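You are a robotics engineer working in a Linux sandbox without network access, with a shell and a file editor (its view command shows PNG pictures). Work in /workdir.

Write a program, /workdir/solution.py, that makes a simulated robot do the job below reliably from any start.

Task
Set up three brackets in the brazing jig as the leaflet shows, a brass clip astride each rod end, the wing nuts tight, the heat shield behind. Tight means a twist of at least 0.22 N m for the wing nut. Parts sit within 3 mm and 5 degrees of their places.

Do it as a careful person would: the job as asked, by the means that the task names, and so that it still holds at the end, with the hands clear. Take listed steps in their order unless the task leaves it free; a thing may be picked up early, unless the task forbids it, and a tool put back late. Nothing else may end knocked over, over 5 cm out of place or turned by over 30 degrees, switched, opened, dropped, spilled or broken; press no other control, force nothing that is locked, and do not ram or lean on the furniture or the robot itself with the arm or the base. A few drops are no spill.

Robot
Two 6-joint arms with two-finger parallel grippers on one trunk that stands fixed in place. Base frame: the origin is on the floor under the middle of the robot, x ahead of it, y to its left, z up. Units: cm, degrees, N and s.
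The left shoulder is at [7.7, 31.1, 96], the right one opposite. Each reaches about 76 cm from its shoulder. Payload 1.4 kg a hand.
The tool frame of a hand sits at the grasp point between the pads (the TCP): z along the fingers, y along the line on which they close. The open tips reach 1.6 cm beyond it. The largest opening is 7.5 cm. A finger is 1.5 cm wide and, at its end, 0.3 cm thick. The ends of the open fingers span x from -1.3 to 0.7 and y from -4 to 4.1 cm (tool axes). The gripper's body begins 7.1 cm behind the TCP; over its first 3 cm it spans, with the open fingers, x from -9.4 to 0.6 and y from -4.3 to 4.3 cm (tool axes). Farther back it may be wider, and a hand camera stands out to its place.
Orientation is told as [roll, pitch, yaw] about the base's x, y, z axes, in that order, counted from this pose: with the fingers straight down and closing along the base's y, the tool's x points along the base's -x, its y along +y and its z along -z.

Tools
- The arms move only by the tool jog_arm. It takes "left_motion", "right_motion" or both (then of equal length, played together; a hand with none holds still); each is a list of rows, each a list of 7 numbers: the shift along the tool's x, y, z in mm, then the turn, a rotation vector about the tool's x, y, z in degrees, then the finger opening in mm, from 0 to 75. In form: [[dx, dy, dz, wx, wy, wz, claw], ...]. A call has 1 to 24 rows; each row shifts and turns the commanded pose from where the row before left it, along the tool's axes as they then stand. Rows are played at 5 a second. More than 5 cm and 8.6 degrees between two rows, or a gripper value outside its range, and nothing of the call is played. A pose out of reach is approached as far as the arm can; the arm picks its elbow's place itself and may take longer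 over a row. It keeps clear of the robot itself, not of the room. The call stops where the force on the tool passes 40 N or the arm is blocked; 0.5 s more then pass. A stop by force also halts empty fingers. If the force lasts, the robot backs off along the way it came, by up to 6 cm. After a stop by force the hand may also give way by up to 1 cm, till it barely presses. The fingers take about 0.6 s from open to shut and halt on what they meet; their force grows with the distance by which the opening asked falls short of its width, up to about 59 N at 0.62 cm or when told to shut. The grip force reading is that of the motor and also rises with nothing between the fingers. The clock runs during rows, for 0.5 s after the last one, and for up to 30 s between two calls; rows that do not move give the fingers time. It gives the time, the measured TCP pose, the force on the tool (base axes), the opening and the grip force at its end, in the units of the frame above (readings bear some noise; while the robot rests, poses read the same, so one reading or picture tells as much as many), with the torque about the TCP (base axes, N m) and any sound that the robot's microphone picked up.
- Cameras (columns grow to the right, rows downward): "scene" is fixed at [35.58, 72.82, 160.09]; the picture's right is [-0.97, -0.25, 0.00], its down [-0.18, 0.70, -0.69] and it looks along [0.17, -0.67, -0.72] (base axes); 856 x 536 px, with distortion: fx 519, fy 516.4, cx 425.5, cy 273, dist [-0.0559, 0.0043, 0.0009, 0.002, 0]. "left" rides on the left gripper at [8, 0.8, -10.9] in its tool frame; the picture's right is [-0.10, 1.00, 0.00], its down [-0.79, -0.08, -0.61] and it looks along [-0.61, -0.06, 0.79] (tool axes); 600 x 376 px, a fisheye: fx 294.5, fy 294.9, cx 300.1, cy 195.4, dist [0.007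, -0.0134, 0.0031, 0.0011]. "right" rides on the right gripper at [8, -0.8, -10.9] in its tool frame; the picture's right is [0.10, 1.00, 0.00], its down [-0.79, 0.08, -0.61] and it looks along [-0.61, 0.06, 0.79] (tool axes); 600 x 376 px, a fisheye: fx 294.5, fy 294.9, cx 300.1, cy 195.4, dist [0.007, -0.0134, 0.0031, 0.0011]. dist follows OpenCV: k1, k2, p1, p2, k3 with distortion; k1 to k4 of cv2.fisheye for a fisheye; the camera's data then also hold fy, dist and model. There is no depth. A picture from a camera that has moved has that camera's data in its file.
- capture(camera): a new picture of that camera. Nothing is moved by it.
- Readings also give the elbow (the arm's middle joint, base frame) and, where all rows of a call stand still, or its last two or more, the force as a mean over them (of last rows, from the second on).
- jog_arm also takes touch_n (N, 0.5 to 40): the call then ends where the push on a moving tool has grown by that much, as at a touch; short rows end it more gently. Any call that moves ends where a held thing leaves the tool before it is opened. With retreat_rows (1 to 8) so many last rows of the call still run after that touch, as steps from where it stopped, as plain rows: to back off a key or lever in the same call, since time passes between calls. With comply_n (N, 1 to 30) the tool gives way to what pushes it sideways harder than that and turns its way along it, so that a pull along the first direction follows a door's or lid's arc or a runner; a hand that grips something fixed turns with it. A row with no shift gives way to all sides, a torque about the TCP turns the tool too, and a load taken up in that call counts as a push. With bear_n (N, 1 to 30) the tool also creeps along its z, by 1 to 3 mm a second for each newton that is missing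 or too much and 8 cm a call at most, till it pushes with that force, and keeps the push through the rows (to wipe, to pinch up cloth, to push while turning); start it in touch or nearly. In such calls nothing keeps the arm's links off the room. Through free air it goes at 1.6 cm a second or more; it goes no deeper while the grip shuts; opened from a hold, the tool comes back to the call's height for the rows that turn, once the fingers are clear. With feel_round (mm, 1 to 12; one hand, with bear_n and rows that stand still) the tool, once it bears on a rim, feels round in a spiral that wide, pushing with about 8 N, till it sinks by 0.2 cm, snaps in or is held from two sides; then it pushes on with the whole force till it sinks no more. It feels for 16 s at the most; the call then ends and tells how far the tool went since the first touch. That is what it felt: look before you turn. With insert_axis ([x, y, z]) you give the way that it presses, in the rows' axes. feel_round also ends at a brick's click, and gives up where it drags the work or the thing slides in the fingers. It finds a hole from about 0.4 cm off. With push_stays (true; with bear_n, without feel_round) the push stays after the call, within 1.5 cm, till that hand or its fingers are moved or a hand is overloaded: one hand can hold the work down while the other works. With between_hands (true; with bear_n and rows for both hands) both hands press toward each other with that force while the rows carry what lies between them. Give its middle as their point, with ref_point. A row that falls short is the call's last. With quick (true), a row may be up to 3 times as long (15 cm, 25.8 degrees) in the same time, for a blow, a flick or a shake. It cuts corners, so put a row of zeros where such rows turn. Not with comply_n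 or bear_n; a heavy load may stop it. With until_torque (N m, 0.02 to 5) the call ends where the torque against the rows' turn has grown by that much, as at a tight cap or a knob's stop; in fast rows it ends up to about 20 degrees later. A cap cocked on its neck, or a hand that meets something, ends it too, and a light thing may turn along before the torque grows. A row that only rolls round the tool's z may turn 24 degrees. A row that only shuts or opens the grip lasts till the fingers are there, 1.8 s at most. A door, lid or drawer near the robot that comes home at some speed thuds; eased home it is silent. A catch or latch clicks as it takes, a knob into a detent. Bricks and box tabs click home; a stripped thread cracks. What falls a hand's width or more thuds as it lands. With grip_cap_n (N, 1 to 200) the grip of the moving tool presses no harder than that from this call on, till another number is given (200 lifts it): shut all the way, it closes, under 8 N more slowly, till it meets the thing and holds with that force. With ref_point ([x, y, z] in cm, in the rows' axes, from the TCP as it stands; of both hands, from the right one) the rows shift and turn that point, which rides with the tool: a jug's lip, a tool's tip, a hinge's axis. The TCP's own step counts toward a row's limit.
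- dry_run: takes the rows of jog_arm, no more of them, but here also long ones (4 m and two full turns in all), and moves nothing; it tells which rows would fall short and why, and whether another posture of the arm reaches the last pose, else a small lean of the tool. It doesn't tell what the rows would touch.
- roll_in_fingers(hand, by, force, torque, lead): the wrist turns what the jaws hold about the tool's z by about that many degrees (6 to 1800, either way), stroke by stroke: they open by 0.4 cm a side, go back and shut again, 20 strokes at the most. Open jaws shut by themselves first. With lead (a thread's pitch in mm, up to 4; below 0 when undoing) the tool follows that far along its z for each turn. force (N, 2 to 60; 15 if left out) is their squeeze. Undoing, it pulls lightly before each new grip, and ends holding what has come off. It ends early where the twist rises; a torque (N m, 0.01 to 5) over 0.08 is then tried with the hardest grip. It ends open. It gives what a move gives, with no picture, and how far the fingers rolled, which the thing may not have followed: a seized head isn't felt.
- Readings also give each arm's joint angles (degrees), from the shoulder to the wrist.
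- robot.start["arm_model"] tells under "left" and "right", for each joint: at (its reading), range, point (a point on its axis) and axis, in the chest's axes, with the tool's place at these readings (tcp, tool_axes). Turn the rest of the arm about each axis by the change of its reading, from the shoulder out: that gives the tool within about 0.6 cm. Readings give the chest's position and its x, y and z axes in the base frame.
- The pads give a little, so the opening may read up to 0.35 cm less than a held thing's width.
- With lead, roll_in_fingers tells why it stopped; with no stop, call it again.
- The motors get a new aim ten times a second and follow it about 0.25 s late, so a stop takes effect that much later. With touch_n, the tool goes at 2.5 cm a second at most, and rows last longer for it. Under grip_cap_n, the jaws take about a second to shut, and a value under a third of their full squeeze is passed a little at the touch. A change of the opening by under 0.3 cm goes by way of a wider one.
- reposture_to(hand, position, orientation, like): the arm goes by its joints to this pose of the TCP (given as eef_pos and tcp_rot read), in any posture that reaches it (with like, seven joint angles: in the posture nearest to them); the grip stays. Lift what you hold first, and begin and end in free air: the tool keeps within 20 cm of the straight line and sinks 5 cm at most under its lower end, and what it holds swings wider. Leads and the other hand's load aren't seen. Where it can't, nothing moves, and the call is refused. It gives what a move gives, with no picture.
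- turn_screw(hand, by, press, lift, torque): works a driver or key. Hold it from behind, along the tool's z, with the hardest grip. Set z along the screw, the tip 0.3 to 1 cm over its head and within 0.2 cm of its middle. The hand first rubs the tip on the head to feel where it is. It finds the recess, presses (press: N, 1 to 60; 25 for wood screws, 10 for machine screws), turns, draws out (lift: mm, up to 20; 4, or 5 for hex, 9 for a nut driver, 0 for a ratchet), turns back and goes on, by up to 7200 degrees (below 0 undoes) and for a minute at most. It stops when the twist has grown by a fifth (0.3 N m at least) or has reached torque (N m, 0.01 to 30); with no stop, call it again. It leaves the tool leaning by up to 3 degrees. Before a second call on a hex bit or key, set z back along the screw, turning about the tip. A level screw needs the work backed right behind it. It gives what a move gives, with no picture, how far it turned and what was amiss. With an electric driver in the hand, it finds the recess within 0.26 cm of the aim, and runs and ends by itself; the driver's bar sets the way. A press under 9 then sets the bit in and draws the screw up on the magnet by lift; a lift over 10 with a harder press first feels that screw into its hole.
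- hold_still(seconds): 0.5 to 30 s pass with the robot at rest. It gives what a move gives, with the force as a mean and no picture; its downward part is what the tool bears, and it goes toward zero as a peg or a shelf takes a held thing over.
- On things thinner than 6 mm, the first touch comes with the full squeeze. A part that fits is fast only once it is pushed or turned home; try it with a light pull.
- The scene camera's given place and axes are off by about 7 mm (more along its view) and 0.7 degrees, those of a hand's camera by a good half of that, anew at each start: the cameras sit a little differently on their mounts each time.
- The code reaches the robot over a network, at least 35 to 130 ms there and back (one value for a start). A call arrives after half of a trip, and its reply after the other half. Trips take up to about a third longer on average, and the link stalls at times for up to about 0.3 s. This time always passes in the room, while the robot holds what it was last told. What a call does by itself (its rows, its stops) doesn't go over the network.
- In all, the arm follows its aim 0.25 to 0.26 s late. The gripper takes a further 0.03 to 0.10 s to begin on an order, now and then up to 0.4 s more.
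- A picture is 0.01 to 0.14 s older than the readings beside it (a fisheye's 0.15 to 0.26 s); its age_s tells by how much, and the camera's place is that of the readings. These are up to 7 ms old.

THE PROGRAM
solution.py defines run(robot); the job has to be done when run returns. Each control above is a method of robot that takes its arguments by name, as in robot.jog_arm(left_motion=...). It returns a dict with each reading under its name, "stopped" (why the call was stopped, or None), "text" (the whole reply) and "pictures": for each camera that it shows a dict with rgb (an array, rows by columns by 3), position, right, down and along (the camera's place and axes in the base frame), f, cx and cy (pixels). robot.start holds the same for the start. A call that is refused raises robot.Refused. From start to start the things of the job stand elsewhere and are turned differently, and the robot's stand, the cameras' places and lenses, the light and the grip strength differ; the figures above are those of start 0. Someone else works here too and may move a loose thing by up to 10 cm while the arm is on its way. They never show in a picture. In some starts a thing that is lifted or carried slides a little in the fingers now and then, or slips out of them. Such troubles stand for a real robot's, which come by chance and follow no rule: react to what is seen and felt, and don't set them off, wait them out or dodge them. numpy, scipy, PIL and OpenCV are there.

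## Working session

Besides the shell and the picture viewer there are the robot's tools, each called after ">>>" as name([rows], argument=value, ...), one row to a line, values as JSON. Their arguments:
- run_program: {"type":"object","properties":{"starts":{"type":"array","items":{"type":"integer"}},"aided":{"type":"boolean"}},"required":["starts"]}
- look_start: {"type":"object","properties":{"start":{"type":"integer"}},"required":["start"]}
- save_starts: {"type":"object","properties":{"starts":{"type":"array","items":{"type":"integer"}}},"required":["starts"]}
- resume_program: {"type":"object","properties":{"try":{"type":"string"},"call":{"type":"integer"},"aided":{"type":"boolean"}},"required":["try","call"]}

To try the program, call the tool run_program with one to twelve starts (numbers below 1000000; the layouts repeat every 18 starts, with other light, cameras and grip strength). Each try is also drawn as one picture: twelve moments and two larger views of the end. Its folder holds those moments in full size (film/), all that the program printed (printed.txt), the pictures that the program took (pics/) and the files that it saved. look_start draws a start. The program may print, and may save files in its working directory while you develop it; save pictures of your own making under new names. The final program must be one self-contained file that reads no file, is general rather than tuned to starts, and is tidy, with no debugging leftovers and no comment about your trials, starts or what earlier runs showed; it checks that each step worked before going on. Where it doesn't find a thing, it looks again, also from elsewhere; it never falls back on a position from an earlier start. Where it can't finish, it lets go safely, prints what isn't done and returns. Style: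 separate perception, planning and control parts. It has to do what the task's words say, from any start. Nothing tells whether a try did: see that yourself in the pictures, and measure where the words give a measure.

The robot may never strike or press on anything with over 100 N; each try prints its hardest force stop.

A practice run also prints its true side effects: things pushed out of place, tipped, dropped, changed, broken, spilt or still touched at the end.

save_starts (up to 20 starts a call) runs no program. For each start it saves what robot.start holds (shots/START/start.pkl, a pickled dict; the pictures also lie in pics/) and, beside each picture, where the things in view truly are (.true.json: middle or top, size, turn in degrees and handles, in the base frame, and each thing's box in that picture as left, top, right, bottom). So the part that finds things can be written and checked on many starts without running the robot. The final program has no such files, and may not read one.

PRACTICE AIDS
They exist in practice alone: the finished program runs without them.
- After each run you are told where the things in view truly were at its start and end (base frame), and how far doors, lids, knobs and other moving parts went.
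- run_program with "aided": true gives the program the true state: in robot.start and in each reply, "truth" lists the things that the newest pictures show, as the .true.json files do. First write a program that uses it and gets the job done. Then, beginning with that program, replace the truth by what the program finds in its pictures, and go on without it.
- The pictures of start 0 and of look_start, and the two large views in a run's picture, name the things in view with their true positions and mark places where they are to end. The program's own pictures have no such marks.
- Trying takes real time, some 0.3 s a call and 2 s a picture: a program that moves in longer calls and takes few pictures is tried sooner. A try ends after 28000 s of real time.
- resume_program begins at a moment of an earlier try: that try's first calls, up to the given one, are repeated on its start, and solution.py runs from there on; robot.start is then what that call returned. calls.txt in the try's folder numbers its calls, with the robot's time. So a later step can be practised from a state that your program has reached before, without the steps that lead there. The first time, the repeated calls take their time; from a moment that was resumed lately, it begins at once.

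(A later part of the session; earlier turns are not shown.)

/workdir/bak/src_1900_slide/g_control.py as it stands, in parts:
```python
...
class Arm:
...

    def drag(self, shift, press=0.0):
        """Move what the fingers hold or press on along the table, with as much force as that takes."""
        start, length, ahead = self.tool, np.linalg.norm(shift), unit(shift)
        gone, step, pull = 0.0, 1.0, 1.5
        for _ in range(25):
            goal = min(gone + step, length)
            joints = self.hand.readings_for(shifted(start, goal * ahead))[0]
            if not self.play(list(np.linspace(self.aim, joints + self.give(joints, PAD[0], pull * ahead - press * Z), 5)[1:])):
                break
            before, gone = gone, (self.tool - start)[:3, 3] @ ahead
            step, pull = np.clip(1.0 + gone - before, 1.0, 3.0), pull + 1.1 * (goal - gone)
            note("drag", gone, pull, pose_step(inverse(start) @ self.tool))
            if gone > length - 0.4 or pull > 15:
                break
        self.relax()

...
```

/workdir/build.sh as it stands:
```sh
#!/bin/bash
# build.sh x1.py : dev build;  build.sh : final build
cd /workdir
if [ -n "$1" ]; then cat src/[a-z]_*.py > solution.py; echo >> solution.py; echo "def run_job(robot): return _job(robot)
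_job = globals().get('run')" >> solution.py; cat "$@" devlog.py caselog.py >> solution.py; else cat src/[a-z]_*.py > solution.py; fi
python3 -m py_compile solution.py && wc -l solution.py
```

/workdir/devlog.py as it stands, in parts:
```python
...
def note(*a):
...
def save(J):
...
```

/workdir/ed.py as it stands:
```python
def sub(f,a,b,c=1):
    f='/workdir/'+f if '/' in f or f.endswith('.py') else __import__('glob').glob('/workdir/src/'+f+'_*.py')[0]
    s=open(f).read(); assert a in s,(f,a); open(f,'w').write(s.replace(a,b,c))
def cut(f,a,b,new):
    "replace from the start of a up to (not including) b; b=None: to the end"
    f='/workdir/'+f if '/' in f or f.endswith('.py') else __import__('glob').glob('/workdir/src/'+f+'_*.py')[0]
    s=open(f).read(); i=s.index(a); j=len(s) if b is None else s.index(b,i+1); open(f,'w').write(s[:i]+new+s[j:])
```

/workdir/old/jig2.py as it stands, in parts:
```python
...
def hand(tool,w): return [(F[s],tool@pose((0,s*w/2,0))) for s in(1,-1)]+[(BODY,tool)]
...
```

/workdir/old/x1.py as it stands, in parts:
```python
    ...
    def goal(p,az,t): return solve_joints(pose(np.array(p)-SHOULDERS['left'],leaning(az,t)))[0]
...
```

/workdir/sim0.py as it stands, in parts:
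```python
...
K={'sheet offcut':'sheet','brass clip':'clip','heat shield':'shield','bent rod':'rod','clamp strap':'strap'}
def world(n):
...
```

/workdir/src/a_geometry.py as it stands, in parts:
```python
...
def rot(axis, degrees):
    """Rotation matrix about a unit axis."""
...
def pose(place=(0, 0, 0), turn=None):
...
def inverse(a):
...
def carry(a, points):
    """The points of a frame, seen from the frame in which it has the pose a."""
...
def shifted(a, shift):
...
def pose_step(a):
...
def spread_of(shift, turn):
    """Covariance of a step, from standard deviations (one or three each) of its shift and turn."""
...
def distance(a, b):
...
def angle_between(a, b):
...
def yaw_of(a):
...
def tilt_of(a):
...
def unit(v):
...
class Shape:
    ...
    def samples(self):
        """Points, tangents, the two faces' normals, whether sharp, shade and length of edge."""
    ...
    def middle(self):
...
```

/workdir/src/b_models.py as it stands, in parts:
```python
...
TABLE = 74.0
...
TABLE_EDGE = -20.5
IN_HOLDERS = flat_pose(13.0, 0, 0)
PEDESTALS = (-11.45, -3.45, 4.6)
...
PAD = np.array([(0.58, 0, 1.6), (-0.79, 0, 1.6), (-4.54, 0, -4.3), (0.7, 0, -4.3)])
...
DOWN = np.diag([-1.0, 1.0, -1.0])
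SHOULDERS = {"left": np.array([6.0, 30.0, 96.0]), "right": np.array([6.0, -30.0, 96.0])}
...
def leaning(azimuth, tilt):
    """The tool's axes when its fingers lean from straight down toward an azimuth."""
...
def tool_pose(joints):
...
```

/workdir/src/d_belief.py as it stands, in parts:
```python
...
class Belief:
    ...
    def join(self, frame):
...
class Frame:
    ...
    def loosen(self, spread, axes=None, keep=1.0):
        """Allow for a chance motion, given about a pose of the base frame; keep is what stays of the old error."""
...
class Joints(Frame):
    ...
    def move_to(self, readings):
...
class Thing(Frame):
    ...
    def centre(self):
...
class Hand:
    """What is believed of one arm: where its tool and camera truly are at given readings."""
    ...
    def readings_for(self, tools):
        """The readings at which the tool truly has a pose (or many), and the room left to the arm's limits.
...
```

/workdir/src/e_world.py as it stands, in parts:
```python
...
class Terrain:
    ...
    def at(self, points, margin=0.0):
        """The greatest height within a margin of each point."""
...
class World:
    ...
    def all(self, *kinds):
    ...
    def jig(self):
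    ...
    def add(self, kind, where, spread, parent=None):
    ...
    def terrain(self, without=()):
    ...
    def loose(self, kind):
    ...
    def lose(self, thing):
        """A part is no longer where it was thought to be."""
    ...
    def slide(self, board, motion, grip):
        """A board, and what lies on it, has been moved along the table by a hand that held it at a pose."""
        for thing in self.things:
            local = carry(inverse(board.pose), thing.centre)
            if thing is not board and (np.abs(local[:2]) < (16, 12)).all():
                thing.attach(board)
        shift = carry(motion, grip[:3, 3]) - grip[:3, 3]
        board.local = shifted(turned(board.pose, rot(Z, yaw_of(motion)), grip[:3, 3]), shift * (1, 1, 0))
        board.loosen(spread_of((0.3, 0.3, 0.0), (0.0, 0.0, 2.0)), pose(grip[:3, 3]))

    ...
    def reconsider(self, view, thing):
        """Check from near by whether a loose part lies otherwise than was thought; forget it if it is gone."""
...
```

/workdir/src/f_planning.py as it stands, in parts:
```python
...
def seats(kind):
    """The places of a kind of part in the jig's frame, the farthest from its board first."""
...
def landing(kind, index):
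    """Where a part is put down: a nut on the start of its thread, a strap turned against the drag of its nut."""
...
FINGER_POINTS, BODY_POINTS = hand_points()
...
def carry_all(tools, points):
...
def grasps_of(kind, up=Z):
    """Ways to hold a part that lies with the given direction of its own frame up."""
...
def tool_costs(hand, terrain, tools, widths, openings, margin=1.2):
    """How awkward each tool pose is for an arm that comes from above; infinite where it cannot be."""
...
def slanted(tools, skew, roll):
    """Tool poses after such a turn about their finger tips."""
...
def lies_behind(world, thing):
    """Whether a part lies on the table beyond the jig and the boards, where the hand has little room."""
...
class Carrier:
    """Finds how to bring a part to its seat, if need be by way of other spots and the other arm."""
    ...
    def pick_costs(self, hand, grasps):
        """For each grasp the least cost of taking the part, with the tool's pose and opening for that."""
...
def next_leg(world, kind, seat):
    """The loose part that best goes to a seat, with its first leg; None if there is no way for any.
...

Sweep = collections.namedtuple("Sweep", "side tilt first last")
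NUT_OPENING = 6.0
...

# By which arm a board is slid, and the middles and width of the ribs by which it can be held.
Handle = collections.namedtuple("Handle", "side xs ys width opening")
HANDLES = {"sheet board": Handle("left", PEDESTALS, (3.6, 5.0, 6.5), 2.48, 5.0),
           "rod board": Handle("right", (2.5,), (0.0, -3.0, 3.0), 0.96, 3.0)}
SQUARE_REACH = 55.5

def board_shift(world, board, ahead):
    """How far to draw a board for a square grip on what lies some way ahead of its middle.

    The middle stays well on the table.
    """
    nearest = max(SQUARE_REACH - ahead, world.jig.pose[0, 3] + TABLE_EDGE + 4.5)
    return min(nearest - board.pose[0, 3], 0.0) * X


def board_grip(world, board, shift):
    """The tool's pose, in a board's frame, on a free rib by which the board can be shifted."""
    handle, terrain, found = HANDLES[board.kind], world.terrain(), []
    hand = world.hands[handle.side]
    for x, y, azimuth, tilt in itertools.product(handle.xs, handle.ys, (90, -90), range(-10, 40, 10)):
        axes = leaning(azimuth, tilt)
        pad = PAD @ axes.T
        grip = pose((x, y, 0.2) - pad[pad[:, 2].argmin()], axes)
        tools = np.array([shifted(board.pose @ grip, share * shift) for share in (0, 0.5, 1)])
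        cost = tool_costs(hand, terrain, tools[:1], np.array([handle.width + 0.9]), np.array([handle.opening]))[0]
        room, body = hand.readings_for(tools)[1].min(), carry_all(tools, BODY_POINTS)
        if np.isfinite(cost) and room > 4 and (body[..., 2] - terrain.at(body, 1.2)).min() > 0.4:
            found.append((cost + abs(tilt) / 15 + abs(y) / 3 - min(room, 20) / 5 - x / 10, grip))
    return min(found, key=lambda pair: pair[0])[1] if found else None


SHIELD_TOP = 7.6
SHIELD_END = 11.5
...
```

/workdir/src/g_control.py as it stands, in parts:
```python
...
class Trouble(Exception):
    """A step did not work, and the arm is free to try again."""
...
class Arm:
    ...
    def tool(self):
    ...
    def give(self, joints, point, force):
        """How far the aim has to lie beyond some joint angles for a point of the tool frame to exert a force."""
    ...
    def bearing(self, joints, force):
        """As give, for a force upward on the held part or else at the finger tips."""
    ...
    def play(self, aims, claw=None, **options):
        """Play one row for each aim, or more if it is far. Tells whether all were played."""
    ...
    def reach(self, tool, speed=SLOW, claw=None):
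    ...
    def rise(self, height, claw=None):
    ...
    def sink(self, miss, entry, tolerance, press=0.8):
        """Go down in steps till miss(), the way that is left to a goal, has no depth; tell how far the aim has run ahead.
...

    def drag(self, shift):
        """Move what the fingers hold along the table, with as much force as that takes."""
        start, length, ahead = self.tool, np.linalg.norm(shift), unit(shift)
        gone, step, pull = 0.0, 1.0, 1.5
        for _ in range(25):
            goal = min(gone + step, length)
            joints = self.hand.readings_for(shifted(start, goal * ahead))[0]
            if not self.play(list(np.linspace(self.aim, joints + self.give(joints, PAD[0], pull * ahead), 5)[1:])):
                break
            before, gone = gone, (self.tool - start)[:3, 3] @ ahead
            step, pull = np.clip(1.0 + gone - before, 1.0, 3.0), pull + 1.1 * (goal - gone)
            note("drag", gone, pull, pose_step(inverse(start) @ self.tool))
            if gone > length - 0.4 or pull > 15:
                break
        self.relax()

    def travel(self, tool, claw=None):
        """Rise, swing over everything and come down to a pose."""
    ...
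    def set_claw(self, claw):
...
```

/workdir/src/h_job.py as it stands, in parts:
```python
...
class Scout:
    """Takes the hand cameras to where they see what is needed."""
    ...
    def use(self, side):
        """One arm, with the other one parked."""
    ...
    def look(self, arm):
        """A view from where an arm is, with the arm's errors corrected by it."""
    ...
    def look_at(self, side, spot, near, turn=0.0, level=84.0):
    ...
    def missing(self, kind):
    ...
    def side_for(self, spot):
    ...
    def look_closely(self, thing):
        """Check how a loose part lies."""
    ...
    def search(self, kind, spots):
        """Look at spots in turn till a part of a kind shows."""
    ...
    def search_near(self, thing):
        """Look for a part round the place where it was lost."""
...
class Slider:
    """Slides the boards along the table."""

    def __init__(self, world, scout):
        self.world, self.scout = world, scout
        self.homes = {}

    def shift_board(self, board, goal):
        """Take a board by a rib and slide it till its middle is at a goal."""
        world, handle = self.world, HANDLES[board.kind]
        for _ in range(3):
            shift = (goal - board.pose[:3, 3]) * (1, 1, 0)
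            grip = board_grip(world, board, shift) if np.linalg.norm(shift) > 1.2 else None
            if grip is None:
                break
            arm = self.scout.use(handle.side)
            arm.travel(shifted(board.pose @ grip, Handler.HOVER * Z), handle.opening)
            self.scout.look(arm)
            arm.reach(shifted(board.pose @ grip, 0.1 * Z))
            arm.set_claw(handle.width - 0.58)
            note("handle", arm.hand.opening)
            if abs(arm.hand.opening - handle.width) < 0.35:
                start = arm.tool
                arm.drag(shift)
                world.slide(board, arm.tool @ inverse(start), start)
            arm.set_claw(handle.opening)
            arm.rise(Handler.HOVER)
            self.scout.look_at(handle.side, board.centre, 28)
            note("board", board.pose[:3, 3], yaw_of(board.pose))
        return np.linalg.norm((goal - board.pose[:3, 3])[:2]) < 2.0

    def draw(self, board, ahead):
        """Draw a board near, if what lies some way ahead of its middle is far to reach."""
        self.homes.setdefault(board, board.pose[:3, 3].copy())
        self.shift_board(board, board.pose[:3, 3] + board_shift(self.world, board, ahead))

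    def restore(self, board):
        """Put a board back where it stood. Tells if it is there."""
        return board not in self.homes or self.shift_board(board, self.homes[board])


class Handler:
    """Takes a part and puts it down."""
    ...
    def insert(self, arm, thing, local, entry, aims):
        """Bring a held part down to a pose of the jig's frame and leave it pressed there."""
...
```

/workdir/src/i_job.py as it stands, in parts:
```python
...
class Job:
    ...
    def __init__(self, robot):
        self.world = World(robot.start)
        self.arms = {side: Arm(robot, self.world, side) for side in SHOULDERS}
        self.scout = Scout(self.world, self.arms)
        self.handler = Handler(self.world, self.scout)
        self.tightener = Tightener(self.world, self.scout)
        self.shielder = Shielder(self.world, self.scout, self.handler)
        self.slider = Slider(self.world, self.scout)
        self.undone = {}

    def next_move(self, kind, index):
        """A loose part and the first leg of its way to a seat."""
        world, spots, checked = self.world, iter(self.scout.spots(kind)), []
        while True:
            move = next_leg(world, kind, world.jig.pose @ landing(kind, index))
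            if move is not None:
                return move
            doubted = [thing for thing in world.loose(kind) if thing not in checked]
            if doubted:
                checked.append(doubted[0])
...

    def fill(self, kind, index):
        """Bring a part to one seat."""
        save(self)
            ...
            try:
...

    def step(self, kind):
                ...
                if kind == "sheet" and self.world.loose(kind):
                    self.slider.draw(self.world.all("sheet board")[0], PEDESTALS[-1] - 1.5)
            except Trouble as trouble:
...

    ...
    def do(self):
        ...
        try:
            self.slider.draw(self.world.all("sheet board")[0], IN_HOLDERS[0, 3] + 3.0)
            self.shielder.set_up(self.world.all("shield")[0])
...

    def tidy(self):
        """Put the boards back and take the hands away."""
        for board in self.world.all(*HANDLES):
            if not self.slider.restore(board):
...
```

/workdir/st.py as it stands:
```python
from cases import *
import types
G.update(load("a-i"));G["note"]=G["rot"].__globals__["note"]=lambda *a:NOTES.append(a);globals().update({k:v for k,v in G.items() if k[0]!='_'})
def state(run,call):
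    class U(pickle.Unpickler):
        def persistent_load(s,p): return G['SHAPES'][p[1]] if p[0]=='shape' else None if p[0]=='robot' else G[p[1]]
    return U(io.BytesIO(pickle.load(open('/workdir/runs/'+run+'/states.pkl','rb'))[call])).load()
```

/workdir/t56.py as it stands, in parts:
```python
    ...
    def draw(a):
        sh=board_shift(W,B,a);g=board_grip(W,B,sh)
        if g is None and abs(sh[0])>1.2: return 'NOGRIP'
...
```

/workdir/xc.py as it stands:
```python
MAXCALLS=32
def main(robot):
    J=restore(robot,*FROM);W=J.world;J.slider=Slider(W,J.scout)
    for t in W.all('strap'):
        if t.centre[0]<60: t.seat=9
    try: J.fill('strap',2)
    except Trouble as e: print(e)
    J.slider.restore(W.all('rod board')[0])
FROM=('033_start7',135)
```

```bash
cd /workdir && python3 notes.py 036_start7 '^(handle|drag|board|sink|fix)' | cut -c1-1500; python3 notes.py 037_start3 '^(handle|drag|board)' | cut -c1-600; cat > t63.py <<'EOF'
from sim0 import *
def setoff(W,side,off):
    h=W.hands[side];h.joints.offsets=np.array([0,.4,.3,off,0,0.]);q=Hand.UPRIGHT
    h.base.local=pose(SHOULDERS[side]+tool_pose(q)[:3,3]-tool_pose(q+h.joints.offsets)[:3,3]);h.joints.move_to(h.joints.readings)
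for n in (3,4,7,13,9,2,16):
  for off in (-5,0,5):
    W=world(n)
    for s in W.hands: setoff(W,s,off)
    st=max(W.all('strap'),key=lambda t:t.centre[0])
    W.things=[t for t in W.things if t.kind not in('rod','sheet','clip','strap') or t is st]
    for k in('sheet','rod'):
        for s in seats(k): W.add(k,W.jig.pose@s,spread_of(.01,.01))
    out=[]
    for drawn in (0,1):
        if drawn:
            B=W.all('rod board')[0];W.slide(B,pose((-12,0,0)),B.pose) if n not in(2,9) else None
        T=W.terrain([st]);hand=W.hands['right'];hole=carry(st.pose,1.38*Z);P=[];K=[]
        for az,tilt,roll in itertools.product(range(-30,71,5),range(25,66,5),range(-40,41,10)):
            t=slanted(pose(turn=leaning(az,tilt))[None],0,roll)[0];t[:3,3]=0;t[:3,3]=hole-.2*Z-t[:3,:3]@PAD[0];P.append(t);K.append((az,tilt,roll))
        P=np.array(P);c=tool_costs(hand,T,P,np.zeros(len(P)),np.zeros(len(P)),.8)+np.array([abs(k[2])/15 for k in K])
        C=Carrier(W,st);g=grasps_of('strap');pc,pt,_=C.pick_costs(hand,g);pc=pc+[x.cost for x in g];b=pc.argmin()
        out.append('poke n=%d best %s %.1f room %.1f | pick %.1f w%.0f off %.0f'%(np.isfinite(c).sum(),K[c.argmin()],c.min(),hand.readings_for(P[c.argmin()])[1],pc[b],g[b].width,angle_between(inverse(st.pose)@pt[b],g[b].tool)))
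    print(n,off,' || '.join(out),flush=True)
EOF
python3 t63.py; python3 - <<'EOF'
import sys;sys.path.insert(0,'/workdir')
from PIL import Image
import glob
ims=[Image.open(glob.glob('/workdir/shots/%d/pics/*scene.png'%n)[0]).crop((200,60,760,400)) for n in (4,7,13,3)]
o=Image.new('RGB',(1120,680))
for i,m in enumerate(ims): o.paste(m,(560*(i%2),340*(i//2)))
o.save('/workdir/v/a.png')
EOF
```

```text
3 fix rod board .89 .94 | 6 fix rod board .86 .92 | 7 sink [-.12 .11 1.65] .13 | 8 sink [-.04 .01 .76] .06 | 9 sink [.26 -.04 .50] .50 | 10 sink [.52 -.05 .34] .37 | 11 sink [.55 .02 .20] .53 | 18 fix rod board .86 .90 | 21 fix rod board .77 .80 | 24 fix rod board .84 .84 | 27 fix rod board .86 .88 | 28 sink [.04 -.09 .87] .09 | 29 sink [.05 .04 .14] .06 | 30 sink [.05 .06 -.04] .05 | 
74 handle 2.57 | 75 drag .67 1.86 [.02 .67 .06 .88 .07 -.51] | 76 drag 2.18 2.05 [.08 2.18 .08 .38 .27 -.93] | 77 drag 4.63 2.10 [.11 4.63 .08 -.02 .45 -1.15] | 78 drag 7.33 2.01 [.13 7.33 .12 -.11 .51 -1.26] | 84 board [42.68 28.86 74.91] 1.70 | 
3 -5 poke n=0 best (-30, 25, -40) inf room -116.1 | pick 13.4 w2 off 41 || poke n=0 best (-30, 25, -40) inf room -116.1 | pick 13.3 w2 off 41
3 0 poke n=7 best (25, 45, 20) 1.8 room 13.4 | pick 9.0 w2 off 33 || poke n=7 best (25, 45, 20) 1.8 room 13.4 | pick 9.0 w2 off 33
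3 5 poke n=7 best (25, 45, 20) 1.8 room 13.4 | pick 9.0 w2 off 33 || poke n=7 best (25, 45, 20) 1.8 room 13.4 | pick 9.0 w2 off 33
4 -5 poke n=0 best (-30, 25, -40) inf room -115.9 | pick inf w6 off 0 || poke n=0 best (-30, 25, -40) inf room -115.9 | pick inf w6 off 0
4 0 poke n=0 best (-30, 25, -40) inf room -104.9 | pick 10.4 w2 off 31 || poke n=2 best (70, 55, -20) 2.9 room 8.8 | pick 10.4 w2 off 31
4 5 poke n=0 best (-30, 25, -40) inf room -104.9 | pick 10.4 w2 off 31 || poke n=2 best (70, 55, -20) 2.9 room 8.8 | pick 10.4 w2 off 31
7 -5 poke n=0 best (-30, 25, -40) inf room -124.7 | pick inf w6 off 0 || poke n=5 best (55, 55, -10) 2.6 room 6.0 | pick 12.6 w2 off 35
7 0 poke n=11 best (55, 50, -10) 1.5 room 11.9 | pick 7.0 w2 off 20 || poke n=21 best (55, 55, -10) 1.3 room 17.7 | pick 7.0 w2 off 20
7 5 poke n=11 best (55, 50, -10) 1.5 room 11.9 | pick 7.0 w2 off 20 || poke n=21 best (55, 55, -10) 1.3 room 17.7 | pick 7.0 w2 off 20
13 -5 poke n=0 best (-30, 25, -40) inf room -153.4 | pick inf w6 off 0 || poke n=0 best (-30, 25, -40) inf room -153.4 | pick 8.6 w2 off 20
13 0 poke n=0 best (-30, 25, -40) inf room -143.2 | pick 7.0 w2 off 8 || poke n=5 best (70, 55, -20) 2.9 room 8.7 | pick 4.4 w2 off 10
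13 5 poke n=0 best (-30, 25, -40) inf room -143.2 | pick 7.0 w2 off 8 || poke n=5 best (70, 55, -20) 2.9 room 8.7 | pick 4.4 w2 off 10
9 -5 poke n=309 best (-25, 45, 0) 0.0 room 15.9 | pick inf w6 off 0 || poke n=309 best (-25, 45, 0) 0.0 room 15.9 | pick inf w6 off 0
9 0 poke n=411 best (-25, 40, 0) 0.0 room 16.6 | pick inf w6 off 0 || poke n=411 best (-25, 40, 0) 0.0 room 16.6 | pick inf w6 off 0
9 5 poke n=411 best (-25, 40, 0) 0.0 room 16.6 | pick inf w6 off 0 || poke n=411 best (-25, 40, 0) 0.0 room 16.6 | pick inf w6 off 0
2 -5 poke n=614 best (-25, 35, 0) 0.0 room 15.0 | pick 0.4 w6 off 0 || poke n=614 best (-25, 35, 0) 0.0 room 15.0 | pick 0.4 w6 off 0
2 0 poke n=709 best (-25, 30, 0) 0.0 room 14.4 | pick 0.4 w6 off 0 || poke n=709 best (-25, 30, 0) 0.0 room 14.4 | pick 0.4 w6 off 0
2 5 poke n=709 best (-25, 30, 0) 0.0 room 14.4 | pick 0.4 w6 off 0 || poke n=709 best (-25, 30, 0) 0.0 room 14.4 | pick 0.4 w6 off 0
16 -5 poke n=0 best (-30, 25, -40) inf room -189.5 | pick inf w6 off 0 || poke n=0 best (-30, 25, -40) inf room -189.5 | pick inf w6 off 0
16 0 poke n=0 best (-30, 25, -40) inf room -179.0 | pick inf w6 off 0 || poke n=0 best (-30, 25, -40) inf room -179.0 | pick inf w6 off 0
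16 5 poke n=0 best (-30, 25, -40) inf room -179.0 | pick inf w6 off 0 || poke n=0 best (-30, 25, -40) inf room -179.0 | pick inf w6 off 0
```

View /workdir/v/a.png

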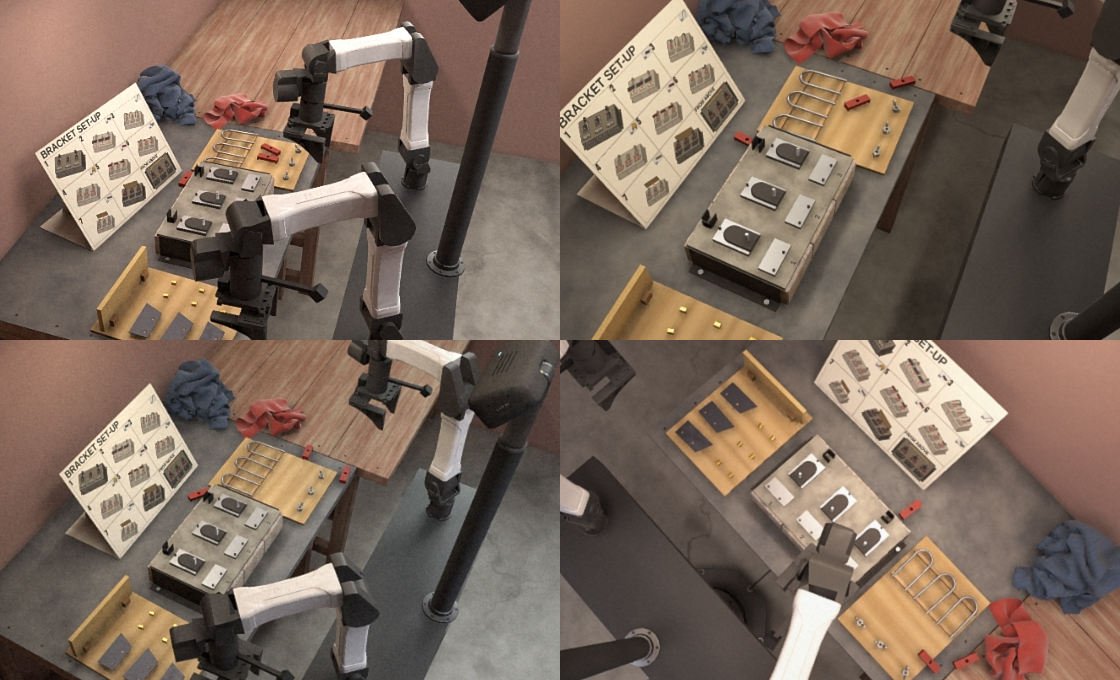

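```bash
cd /workdir && cat > e.py <<'EOF'
from ed import *
sub('f','''Sweep = collections''','''def is_awkward(world, thing, leg):
    """Whether a leg takes a part from behind the jig with the hand askew or at the end of its reach."""
    askew = angle_between(leg.tool, thing.pose @ leg.grasp.tool) > 12
    return lies_behind(world, thing) and (askew or world.hands[leg.side].readings_for(leg.tool)[1] < 5)


Tow = collections.namedtuple("Tow", "side tool shift")


def plan_tow(world, strap):
    """How the tips of the shut fingers, pressed on a strap, can draw it out from behind the jig; None if they cannot."""
    terrain, outline = world.terrain([strap]), carry(strap.pose, strap.shape.samples[0])
    side = "left" if strap.centre[1] > world.jig.centre[1] else "right"
    hand, sign, steps = world.hands[side], 1 if side == "left" else -1, np.arange(0, 10.1, 1.25)
    tools, costs = [], []
    for azimuth, tilt, roll in itertools.product(range(-30, 86, 5), range(30, 61, 5), range(-40, 41, 10)):
        axes = slanted(pose(turn=leaning(-sign * azimuth, tilt))[None], 0, roll)[0, :3, :3]
        for along in (0, -1.5, 1.5, -2.6, 2.6):
            spot = np.r_[carry(strap.pose, strap.shape.middle + along * Y)[:2], outline[:, 2].max()]
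            tools.append(pose(spot - axes @ PAD[0], axes))
            # The finger tips catch in the hole in the middle.
            costs.append(abs(roll) / 20 + 2.0 * bool(along))
    tools, shut = np.array(tools), np.zeros(len(tools))
    costs = costs + tool_costs(hand, terrain, tools, shut, shut, 0.7)
    found = []
    for index, heading in itertools.product(np.argsort(costs)[:30], range(90, 181, 15)):
        shifts = steps[:, None] * (rot(Z, sign * heading) @ X)
        way = np.array([shifted(tools[index], shift) for shift in shifts])
        free = np.isfinite(tool_costs(hand, terrain, way, 0 * steps, 0 * steps, 0.7))
        free[1:] &= (terrain.at(outline + shifts[1:, None], 0.3) < TABLE + 0.1).all(1)
        count = np.r_[free, False].argmin()
        if count > 2:
            cost = costs[index] - 0.5 * steps[count - 1] + abs(heading - 135) / 45
            found.append((cost, Tow(side, tools[index], shifts[count - 1])))
    return min(found, key=lambda pair: pair[0])[1] if found else None


Sweep = collections''')
sub('g','''    def drag(self, shift):
        """Move what the fingers hold along the table, with as much force as that takes."""''','''    def drag(self, shift, press=0.0):
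        """Move what the fingers hold, or press on, along the table with as much force as that takes."""''')
sub('g','''            if not self.play(list(np.linspace(self.aim, joints + self.give(joints, PAD[0], pull * ahead), 5)[1:])):''','''            aim = joints + self.give(joints, PAD[0], pull * ahead - press * Z)
            if not self.play(list(np.linspace(self.aim, aim, 5)[1:])):''')
sub('h','''    """Slides the boards along the table."""''','''    """Slides things along the table."""''')
cut('h','    def draw(self','    def restore','''    def draw(self, board, shift):
        """Shift a board from where it stood at first, for the time being."""
        self.shift_board(board, self.homes.setdefault(board, board.pose[:3, 3].copy()) + shift)

    def tow(self, strap):
        """Draw a strap out from behind the jig with the finger tips. Tells if there was a way to try."""
        world, plan = self.world, plan_tow(self.world, strap)
        if plan is None:
            return False
        arm, touch = self.scout.use(plan.side), inverse(strap.pose) @ plan.tool
        note("tow", touch[:3, 3], carry(touch, PAD[0]), plan.shift)
        arm.travel(shifted(plan.tool, 2.0 * Z), 0.0)
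        if world.reconsider(self.scout.look(arm), strap) and distance(strap.pose @ touch, plan.tool) < 1.0:
            arm.sink(lambda: carry(strap.pose @ touch, PAD[0]) - carry(arm.tool, PAD[0]), 0.0, 0.12, 0.3)
            start = arm.tool
            arm.play([arm.aim + share * arm.bearing(arm.readings, -2.0) for share in (0.5, 1, 1)])
            note("tow down", carry(inverse(strap.pose) @ arm.tool, PAD[0]))
            arm.drag(plan.shift, 2.5)
            arm.rise(Handler.HOVER)
            world.lose(strap)
            strap.local = shifted(strap.pose, (arm.tool - start)[:3, 3] * (1, 1, 0))
            self.scout.search_near(strap)
        return True

''')
sub('f','''    nearest = max(SQUARE_REACH - ahead, world.jig.pose[0, 3] + TABLE_EDGE + 4.5)
    return min(nearest - board.pose[0, 3], 0.0) * X''','''    nearest = max(SQUARE_REACH - ahead, world.jig.pose[0, 3] + TABLE_EDGE + 4.5)
    return min(nearest - board.pose[0, 3], 0.0) * X''')
sub('h','''        """Shift a board from where it stood at first, for the time being."""
        self.shift_board(board, self.homes.setdefault(board, board.pose[:3, 3].copy()) + shift)''','''        """Shift a board for the time being."""
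        self.homes.setdefault(board, board.pose[:3, 3].copy())
        self.shift_board(board, board.pose[:3, 3] + shift)''')
sub('i','''                    self.slider.draw(self.world.all("sheet board")[0], PEDESTALS[-1] - 1.5)''','''                    self.draw_sheet_board(PEDESTALS[-1] - 1.5)''')
sub('i','''            self.slider.draw(self.world.all("sheet board")[0], IN_HOLDERS[0, 3] + 3.0)''','''            self.draw_sheet_board(IN_HOLDERS[0, 3] + 3.0)''')
cut('i','    def next_move','    def fill','''    def draw_sheet_board(self, ahead):
        """Bring what lies some way ahead of that board's middle within easy reach."""
        board = self.world.all("sheet board")[0]
        self.slider.draw(board, board_shift(self.world, board, ahead))

    def free_strap(self):
        """Make a strap that lies behind the jig easier to take: first draw the board beside it away, then the strap."""
        far = [strap for strap in self.world.loose("strap") if lies_behind(self.world, strap)]
        if not far:
            return False
        board = self.world.all(Scout.BOARDS[self.scout.side_for(far[0].centre)])[0]
        if board.pose[0, 3] > self.world.jig.pose[0, 3] - 7 and board not in self.cleared:
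            self.cleared.append(board)
            self.slider.draw(board, -10.0 * X)
            return True
        self.tows += 1
        return self.tows < 5 and self.slider.tow(far[0])

    def next_move(self, kind, index):
        """A loose part and the first leg of its way to a seat."""
        world, spots, checked = self.world, iter(self.scout.spots(kind)), []
        while True:
            move = next_leg(world, kind, world.jig.pose @ landing(kind, index))
            if move is not None and not is_awkward(world, *move):
                return move
            doubted = [thing for thing in world.loose(kind) if thing not in checked]
            if doubted:
                checked.append(doubted[0])
                self.scout.look_closely(doubted[0])
            elif self.scout.missing(kind) and self.scout.search(kind, spots):
                continue
            elif kind == "strap" and self.free_strap():
                continue
            elif move is not None:
                return move
            elif not self.scout.search(kind, spots):
                raise Trouble(f"a {kind} lies out of reach" if world.loose(kind) else f"no further {kind} was found")

''')
sub('i','''        self.undone = {}
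''','''        self.undone, self.cleared, self.tows = {}, [], 0
''')
EOF
python3 e.py; cat > t63.py <<'EOF'
from sim0 import *
def setoff(W,side,off):
    h=W.hands[side];h.joints.offsets=np.array([0,.4,.3,off,0,0.]);q=Hand.UPRIGHT
    h.base.local=pose(SHOULDERS[side]+tool_pose(q)[:3,3]-tool_pose(q+h.joints.offsets)[:3,3]);h.joints.move_to(h.joints.readings)
for n in map(int,sys.argv[1].split(',')):
  for off in (-5,-2.5,0):
    W=world(n);t0=time.time()
    for s in W.hands: setoff(W,s,off)
    st=max(W.all('strap'),key=lambda t:t.centre[0])
    W.things=[t for t in W.things if t.kind not in('rod','sheet','clip','strap') or t is st]
    for k in('sheet','rod'):
        for s in seats(k): W.add(k,W.jig.pose@s,spread_of(.01,.01))
    out=[];B=W.all('rod board')[0]
    for k in range(5):
        m=next_leg(W,'strap',W.jig.pose@landing('strap',2))
        out.append(m and '%.0f off %.0f'%(m[1].cost,angle_between(m[1].tool,st.pose@m[1].grasp.tool)))
        if m and not is_awkward(W,*m): break
        if k==0:
            g=board_grip(W,B,-10*X);out.append('grip %s'%(g is not None and np.r_[g[:3,3].round(0),180-round(tilt_of(g))]));W.slide(B,pose((-10,0,0)),B.pose)
        else:
            p=plan_tow(W,st)
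            if p is None: out.append('no tow');break
            out.append('tow at %.1f az %.0f tilt %.0f by %s'%(carry(inverse(st.pose)@p.tool,PAD[0])[1],yaw_of(p.tool@pose(turn=DOWN)),180-tilt_of(p.tool),p.shift[:2].round(1)));st.local=shifted(st.pose,p.shift)
    print(n,off,*out,'%.0fs'%(time.time()-t0),sep=' | ',flush=True)
EOF
for n in 3,9 4,2 7,16 13; do python3 t63.py $n > /tmp/o$n.txt & done; wait; cat /tmp/o3,9.txt /tmp/o4,2.txt /tmp/o7,16.txt /tmp/o13.txt
```

```text
3 | -5 | 19 off 41 | grip [2. 1. 2. 0.] | 19 off 41 | tow at -2.6 az 30 tilt 50 by [  0. -10.] | 7 off 0 | 26s
3 | -2.5 | 17 off 33 | grip [2. 1. 2. 0.] | 17 off 33 | tow at -2.6 az 30 tilt 50 by [  0. -10.] | 7 off 0 | 27s
3 | 0 | 15 off 33 | grip [2. 1. 2. 0.] | 15 off 33 | tow at 0.0 az 35 tilt 40 by [-2.6 -9.7] | 7 off 0 | 24s
9 | -5 | 13 off 0 | 6s
9 | -2.5 | 13 off 0 | 6s
9 | 0 | 13 off 0 | 6s
4 | -5 | None | grip False | None | tow at 2.6 az 82 tilt 53 by [-2.6 -9.7] | 6 off 0 | 25s
4 | -2.5 | None | grip [ 2.  2.  2. 10.] | None | tow at 2.6 az 35 tilt 50 by [-2.6 -9.7] | 6 off 0 | 26s
4 | 0 | 17 off 31 | grip [ 2. -1.  2. 10.] | 17 off 31 | tow at 2.6 az 35 tilt 50 by [-2.6 -9.7] | 6 off 0 | 23s
2 | -5 | 6 off 0 | 1s
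2 | -2.5 | 6 off 0 | 1s
2 | 0 | 6 off 0 | 1s
7 | -5 | None | grip False | None | tow at -0.0 az 87 tilt 53 by [-2.6 -9.7] | 8 off 0 | 25s
7 | -2.5 | 18 off 30 | grip [2. 1. 2. 0.] | 18 off 30 | tow at 0.0 az -9 tilt 48 by [-2.6 -9.7] | 7 off 0 | 25s
7 | 0 | 13 off 20 | grip [2. 1. 2. 0.] | 13 off 20 | tow at -0.0 az 67 tilt 51 by [-2.6 -9.7] | 7 off 0 | 23s
16 | -5 | None | grip False | None | no tow | 13s
16 | -2.5 | None | grip False | None | no tow | 11s
16 | 0 | None | grip False | None | no tow | 10s
13 | -5 | None | grip False | None | tow at 2.6 az 82 tilt 53 by [  0. -10.] | 11 off 18 | tow at 0.0 az 5 tilt 50 by [-7.1 -7.1] | 6 off 0 | 28s
13 | -2.5 | 16 off 20 | grip False | 16 off 20 | tow at 2.6 az 35 tilt 50 by [-5.  -8.7] | 8 off 0 | 26s
13 | 0 | 13 off 8 | 11s
```

```bash
cd /workdir && cat > e.py <<'EOF'
from ed import *
cut('f','# By which arm a board is slid','SQUARE_REACH =','')
cut('f','def board_grip','SHIELD_TOP =','''Handle = collections.namedtuple("Handle", "tool opening width")


def handles(kind, drawing):
    """Ways to slide a board, in its own frame: by pinching a rib of some width, or by pushing with the open fingers."""
    if kind == "sheet board":
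        for x, y, azimuth, tilt in itertools.product(PEDESTALS, (3.6, 5.0, 6.5), (90, -90), range(-10, 40, 10)):
            pad = PAD @ leaning(azimuth, tilt).T
            yield Handle(pose((x, y, 0.2) - pad[pad[:, 2].argmin()], leaning(azimuth, tilt)), 5.0, 2.48)
    else:
        for y, tilt in itertools.product((0, -2, 2), range(5, 46, 5)):
            slope = math.tan(math.radians(tilt))
            tip = (3.4 + 0.85 * slope, y, 0.12) if drawing else (-17.9, y, -0.72)
            yield Handle(pose(tip - leaning(0, tilt) @ PAD[0], leaning(0, tilt)), 7.0, None)


def best_handle(world, hand, board, shift):
    """A free place at which a hand can slide a board by a shift; None if there is none."""
    terrain, found = world.terrain(), []
    for handle in handles(board.kind, shift[0] < 0):
        tools = np.array([shifted(board.pose @ handle.tool, share * shift) for share in (0, 0.5, 1)])
        narrowest = handle.width + 0.9 if handle.width else handle.opening
        cost = tool_costs(hand, terrain, tools[:1], np.array([narrowest]), np.array([handle.opening]))[0]
        room, body = hand.readings_for(tools)[1].min(), carry_all(tools, BODY_POINTS)
        if np.isfinite(cost) and room > 4 and (body[..., 2] - terrain.at(body, 1.2)).min() > 0.4:
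            x, y, _ = handle.tool[:3, 3]
            found.append((cost + (180 - tilt_of(handle.tool)) / 15 + abs(y) / 3 - min(room, 20) / 5 - x / 10, handle))
    return min(found, key=lambda pair: pair[0])[1] if found else None


''')
cut('h','''        """Take a board by a rib''','''        return np.linalg.norm((goal''','''        """Slide a board till its middle is at a goal. Tells if it is there."""
        world, side = self.world, self.scout.side_for(board.centre)
        for _ in range(3):
            shift = (goal - board.pose[:3, 3]) * (1, 1, 0)
            handle = best_handle(world, world.hands[side], board, shift) if abs(shift[0]) > 1.2 else None
            if handle is None:
                break
            arm = self.scout.use(side)
            arm.travel(shifted(board.pose @ handle.tool, Handler.HOVER * Z), handle.opening)
            self.scout.look(arm)
            arm.reach(shifted(board.pose @ handle.tool, 0.1 * Z))
            if handle.width:
                arm.set_claw(handle.width - 0.58)
            note("handle", arm.hand.opening, pose_step(inverse(board.pose @ handle.tool) @ arm.tool))
            if not handle.width or abs(arm.hand.opening - handle.width) < 0.35:
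                gap = unit(shift) * (0.0 if handle.width else 0.45)
                start = shifted(arm.tool, gap)
                arm.drag(shift + gap)
                world.slide(board, arm.tool @ inverse(start), start)
            arm.set_claw(handle.opening)
            arm.rise(Handler.HOVER)
            self.scout.look_at(side, board.centre, 28)
            note("board", board.pose[:3, 3], yaw_of(board.pose))
''')
sub('h','''        return np.linalg.norm((goal - board.pose[:3, 3])[:2]) < 2.0''','''        return np.linalg.norm((goal - board.pose[:3, 3])[:2]) < 3.0''')
sub('e','board.loosen(spread_of((0.3, 0.3, 0.0), (0.0, 0.0, 2.0))','board.loosen(spread_of((0.5, 0.4, 0.0), (0.0, 0.0, 2.0))')
sub('i','self.world.all(*HANDLES)','list(self.slider.homes)')
sub('t63.py',"g=board_grip(W,B,-10*X);out.append('grip %s'%(g is not None and np.r_[g[:3,3].round(0),180-round(tilt_of(g))]));W.slide(B,pose((-10,0,0)),B.pose)","""
            for sh in(-10,10):
                g=best_handle(W,W.hands['right'],B,sh*X);out.append('grip %s'%(g and 180-round(tilt_of(g.tool))));W.slide(B,pose((sh,0,0)),B.pose)
            W.slide(B,pose((-10,0,0)),B.pose)""".lstrip('\n').lstrip())
sub('t56.py',"g=board_grip(W,B,sh)","g=best_handle(W,W.hands['left'],B,sh)")
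sub('xc.py','MAXCALLS=32','MAXCALLS=150')
sub('xc.py','J.slider=Slider(W,J.scout)','J.slider=Slider(W,J.scout);J.cleared=[];J.tows=0;W.failed_picks=[]')
EOF
python3 e.py; for n in 3 4 7 13; do python3 t63.py $n > /tmp/o$n.txt & done; wait; cat /tmp/o{3,4,7,13}.txt; cat xc.py; python3 notes.py 033_start7 '^saved'; python3 notes.py 033_start4 '^saved'; python3 - <<'EOF'
import sys;sys.path.insert(0,'/workdir')
import os;os.chdir('/workdir')
from st import *
for r,c in(('033_start7',135),('033_start4',134)):
    J=state(r,c);W=J.world;print(W.hands['right'].joints.offsets,[(t.kind,t.centre.round(0).tolist(),t.seat) for t in W.all('strap','rod','nut')])
EOF
```

```text
3 | -5 | 19 off 41 | grip 15 | grip None | 19 off 41 | tow at -2.6 az 30 tilt 50 by [  0. -10.] | 7 off 0 | 35s
3 | -2.5 | 17 off 33 | grip 10 | grip None | 17 off 33 | tow at -2.6 az 30 tilt 50 by [  0. -10.] | 7 off 0 | 35s
3 | 0 | 15 off 33 | grip 10 | grip None | 15 off 33 | tow at 0.0 az 35 tilt 40 by [-2.6 -9.7] | 7 off 0 | 26s
4 | -5 | None | grip 25 | grip None | None | tow at 2.6 az 82 tilt 53 by [-2.6 -9.7] | 6 off 0 | 35s
4 | -2.5 | None | grip 25 | grip None | None | tow at 2.6 az 35 tilt 50 by [-2.6 -9.7] | 6 off 0 | 32s
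4 | 0 | 17 off 31 | grip 25 | grip None | 17 off 31 | tow at 2.6 az 35 tilt 50 by [-2.6 -9.7] | 6 off 0 | 27s
7 | -5 | None | grip 30 | grip None | None | tow at -0.0 az 87 tilt 53 by [-2.6 -9.7] | 8 off 0 | 33s
7 | -2.5 | 18 off 30 | grip 30 | grip None | 18 off 30 | tow at 0.0 az -9 tilt 48 by [-2.6 -9.7] | 7 off 0 | 29s
7 | 0 | 13 off 20 | grip 30 | grip None | 13 off 20 | tow at -0.0 az 67 tilt 51 by [-2.6 -9.7] | 7 off 0 | 30s
13 | -5 | None | grip 25 | grip None | None | tow at 2.6 az 82 tilt 53 by [  0. -10.] | 11 off 18 | tow at 0.0 az 5 tilt 50 by [-7.1 -7.1] | 6 off 0 | 38s
13 | -2.5 | 16 off 20 | grip 20 | grip None | 16 off 20 | tow at 2.6 az 35 tilt 50 by [-5.  -8.7] | 8 off 0 | 34s
13 | 0 | 13 off 8 | 15s
MAXCALLS=150
def main(robot):
    J=restore(robot,*FROM);W=J.world;J.slider=Slider(W,J.scout);J.cleared=[];J.tows=0;W.failed_picks=[]
    for t in W.all('strap'):
        if t.centre[0]<60: t.seat=9
    try: J.fill('strap',2)
    except Trouble as e: print(e)
    J.slider.restore(W.all('rod board')[0])
FROM=('033_start7',135)
39 saved 39 | 69 saved 69 | 99 saved 99 | 129 saved 129 | 135 saved 135 | 166 saved 166 | 
39 saved 39 | 71 saved 71 | 99 saved 99 | 128 saved 128 | 134 saved 134 | 167 saved 167 | 
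[ 0.02  0.3  -0.03 -0.92  0.12 -0.65] [('rod', [55.0, -6.0, 83.0], 1), ('rod', [55.0, 6.0, 83.0], 0), ('rod', [55.0, -17.0, 83.0], 2), ('strap', [51.0, -43.0, 76.0], None), ('nut', [42.0, -38.0, 76.0], None), ('nut', [42.0, -31.0, 76.0], None), ('nut', [42.0, -46.0, 76.0], None), ('strap', [70.0, -21.0, 75.0], None)]
[ 0.01  0.1   0.13 -0.22 -0.74  2.89] [('rod', [55.0, -11.0, 83.0], 1), ('rod', [55.0, -22.0, 83.0], 2), ('rod', [55.0, 1.0, 83.0], 0), ('strap', [50.0, -48.0, 76.0], None), ('strap', [50.0, -43.0, 76.0], None), ('nut', [42.0, -35.0, 76.0], None), ('nut', [42.0, -43.0, 76.0], None), ('nut', [42.0, -50.0, 76.0], None), ('strap', [71.0, -26.0, 75.0], None)]
```

```bash
cd /workdir && cat > e.py <<'EOF'
from ed import *
cut('f','''        for y, tilt in itertools.product((0, -2, 2)''','def best_handle','''        for y, tilt in itertools.product((0, -2, 2), range(5, 46 if drawing else 36, 5)):
            angle = math.radians(tilt)
            x = 3.4 + 0.85 * math.tan(angle) if drawing else 1.57 - 1.37 * math.cos(angle)
            yield Handle(pose((x, y, 0.12) - leaning(0, tilt) @ PAD[0], leaning(0, tilt)), 7.0, None)


''')
sub('f','by pinching a rib of some width, or by pushing with the open fingers','by pinching a rib of some width, or by pushing on a long one')
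sub('xc.py','W.failed_picks=[]','W.failed_picks=[];J.scout.missing=lambda k:False')
sub('xc.py',"FROM=('033_start7',135)","FROM=('033_start4',134)")
EOF
python3 e.py; python3 t63.py 7 | head -1; ./build.sh xc.py
```

```text
7 | -5 | None | grip 30 | grip 20 | None | tow at -0.0 az 87 tilt 53 by [-2.6 -9.7] | 8 off 0 | 14s
2977 solution.py
Traceback (most recent call last):
  File "/workdir/t63.py", line 26, in <module>
    print(n,off,*out,'%.0fs'%(time.time()-t0),sep=' | ',flush=True)
    ~~~~~^^^^^^^^^^^^^^^^^^^^^^^^^^^^^^^^^^^^^^^^^^^^^^^^^^^^^^^^^^
BrokenPipeError: [Errno 32] Broken pipe
Exception ignored on flushing sys.stdout:
BrokenPipeError: [Errno 32] Broken pipe
```

>>> resume_program(try="033_start4", call=134)

```text
start 4: the program ran to its end; ended at 230 s after 0 calls; force stops 0; side effects: none; picture: runs/040_start4/film.png
truly, at the start (base frame, cm): sheet offcut middle [43.3, 31.1, 75.9], turned -91.0 degrees; bent rod middle [62.4, -34.8, 76.2], turned -90.0 degrees; clamp strap middle [70.7, -25.9, 74.7], turned 86.0 degrees; brass clip middle [43.3, 21.8, 75.3], turned -93.0 degrees; brass clip middle [43.0, 17.0, 75.3], turned -100.0 degrees; sheet offcut middle [51.3, 30.6, 75.9], turned -96.0 degrees; bent rod middle [62.3, -43.0, 76.2], turned -93.0 degrees; clamp strap middle [50.1, -42.8, 75.6], turned -4.0 degrees; brass clip middle [50.8, 21.4, 75.3], turned -86.0 degrees; brass clip middle [50.5, 16.6, 75.3], turned -93.0 degrees; sheet offcut middle [59.3, 30.2, 75.9], turned -92.0 degrees; bent rod middle [62.2, -51.2, 76.2], turned -89.0 degrees; clamp strap middle [50.6, -47.7, 75.6], turned 157.0 degrees; brass clip middle [58.3, 20.9, 75.3], turned -79.0 degrees; brass clip middle [58.0, 16.1, 75.3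], turned -86.0 degrees; heat shield middle [67.5, 24.6, 78.7], turned -93.0 degrees
truly, at the end (base frame, cm): sheet offcut middle [43.3, 31.1, 75.9], turned -91.0 degrees; bent rod middle [55.5, -22.1, 82.5], turned -90.0 degrees; clamp strap middle [70.7, -25.9, 74.7], turned 86.0 degrees; brass clip middle [43.3, 21.8, 75.3], turned -93.0 degrees; brass clip middle [43.0, 17.0, 75.3], turned -100.0 degrees; sheet offcut middle [51.3, 30.6, 75.9], turned -96.0 degrees; bent rod middle [55.5, -10.6, 82.5], turned -90.0 degrees; clamp strap middle [50.1, -42.8, 75.6], turned -4.0 degrees; brass clip middle [50.8, 21.4, 75.3], turned -86.0 degrees; brass clip middle [50.5, 16.6, 75.3], turned -93.0 degrees; sheet offcut middle [59.3, 30.2, 75.9], turned -92.0 degrees; bent rod middle [55.5, 0.9, 82.5], turned -90.0 degrees; clamp strap middle [50.6, -47.7, 75.6], turned 157.0 degrees; brass clip middle [58.3, 20.9, 75.3], turned -79.0 degrees; brass clip middle [58.0, 16.1, 75.3], turned -86.0 degrees; heat shield middle [67.5, 24.6, 78.7], turned -93.0 degrees
Traceback (most recent call last):
  File "solution.py", line 2885, in main
    try: J.fill('strap',2)
         ~~~~~~^^^^^^^^^^^
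  File "solution.py", line 2784, in fill
    save(self)
    ~~~~^^^^^^
  File "solution.py", line 2937, in save
    if 'ROBOT' in globals(): STATES[BASE[0] + len(ROBOT.log) - 1] = dumps(J); note('saved', BASE[0] + len(ROBOT.log) - 1)
                                                                    ~~~~~^^^
  File "solution.py", line 2935, in dumps
    P(f).dump(J); return f.getvalue()
    ~~~~~~~~~^^^
AttributeError: Can't get local object 'main.<locals>.<lambda>'
real 0 cpu 0 calls 1
```

```bash
cd /workdir && sed -i 's/J.scout.missing=lambda k:False/Scout.missing=lambda s,k:False/' xc.py && cat xc.py && ./build.sh xc.py && ls live | tail -3
```

```text
MAXCALLS=150
def main(robot):
    J=restore(robot,*FROM);W=J.world;J.slider=Slider(W,J.scout);J.cleared=[];J.tows=0;W.failed_picks=[];Scout.missing=lambda s,k:False
    for t in W.all('strap'):
        if t.centre[0]<60: t.seat=9
    try: J.fill('strap',2)
    except Trouble as e: print(e)
    J.slider.restore(W.all('rod board')[0])
FROM=('033_start4',134)
2977 solution.py
59120_10802.txt
64740_13156.txt
load.log
```

>>> resume_program(try="033_start4", call=134)

```text
start 4: the program ran to its end; ended at 514 s after 150 calls; force stops 0; side effects: none; picture: runs/041_start4/film.png
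truly, at the start (base frame, cm): sheet offcut middle [43.3, 31.1, 75.9], turned -91.0 degrees; bent rod middle [62.4, -34.8, 76.2], turned -90.0 degrees; clamp strap middle [70.7, -25.9, 74.7], turned 86.0 degrees; brass clip middle [43.3, 21.8, 75.3], turned -93.0 degrees; brass clip middle [43.0, 17.0, 75.3], turned -100.0 degrees; sheet offcut middle [51.3, 30.6, 75.9], turned -96.0 degrees; bent rod middle [62.3, -43.0, 76.2], turned -93.0 degrees; clamp strap middle [50.1, -42.8, 75.6], turned -4.0 degrees; brass clip middle [50.8, 21.4, 75.3], turned -86.0 degrees; brass clip middle [50.5, 16.6, 75.3], turned -93.0 degrees; sheet offcut middle [59.3, 30.2, 75.9], turned -92.0 degrees; bent rod middle [62.2, -51.2, 76.2], turned -89.0 degrees; clamp strap middle [50.6, -47.7, 75.6], turned 157.0 degrees; brass clip middle [58.3, 20.9, 75.3], turned -79.0 degrees; brass clip middle [58.0, 16.1, 75.3], turned -86.0 degrees; heat shield middle [67.5, 24.6, 78.7], turned -93.0 degrees
truly, at the end (base frame, cm): sheet offcut middle [43.3, 31.1, 75.9], turned -91.0 degrees; bent rod middle [55.5, -22.1, 82.5], turned -90.0 degrees; clamp strap middle [71.2, -25.6, 74.7], turned 91.0 degrees; brass clip middle [43.3, 21.8, 75.3], turned -93.0 degrees; brass clip middle [43.0, 17.0, 75.3], turned -100.0 degrees; sheet offcut middle [51.3, 30.6, 75.9], turned -96.0 degrees; bent rod middle [55.5, -10.6, 82.5], turned -90.0 degrees; clamp strap middle [40.9, -43.0, 75.6], turned -4.0 degrees; brass clip middle [50.8, 21.4, 75.3], turned -86.0 degrees; brass clip middle [50.5, 16.6, 75.3], turned -93.0 degrees; sheet offcut middle [59.3, 30.2, 75.9], turned -92.0 degrees; bent rod middle [55.5, 0.9, 82.5], turned -90.0 degrees; clamp strap middle [41.4, -47.9, 75.6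], turned 157.0 degrees; brass clip middle [58.3, 20.9, 75.3], turned -79.0 degrees; brass clip middle [58.0, 16.1, 75.3], turned -86.0 degrees; heat shield middle [67.5, 24.6, 78.7], turned -93.0 degrees
real 399 cpu 74 calls 151
```

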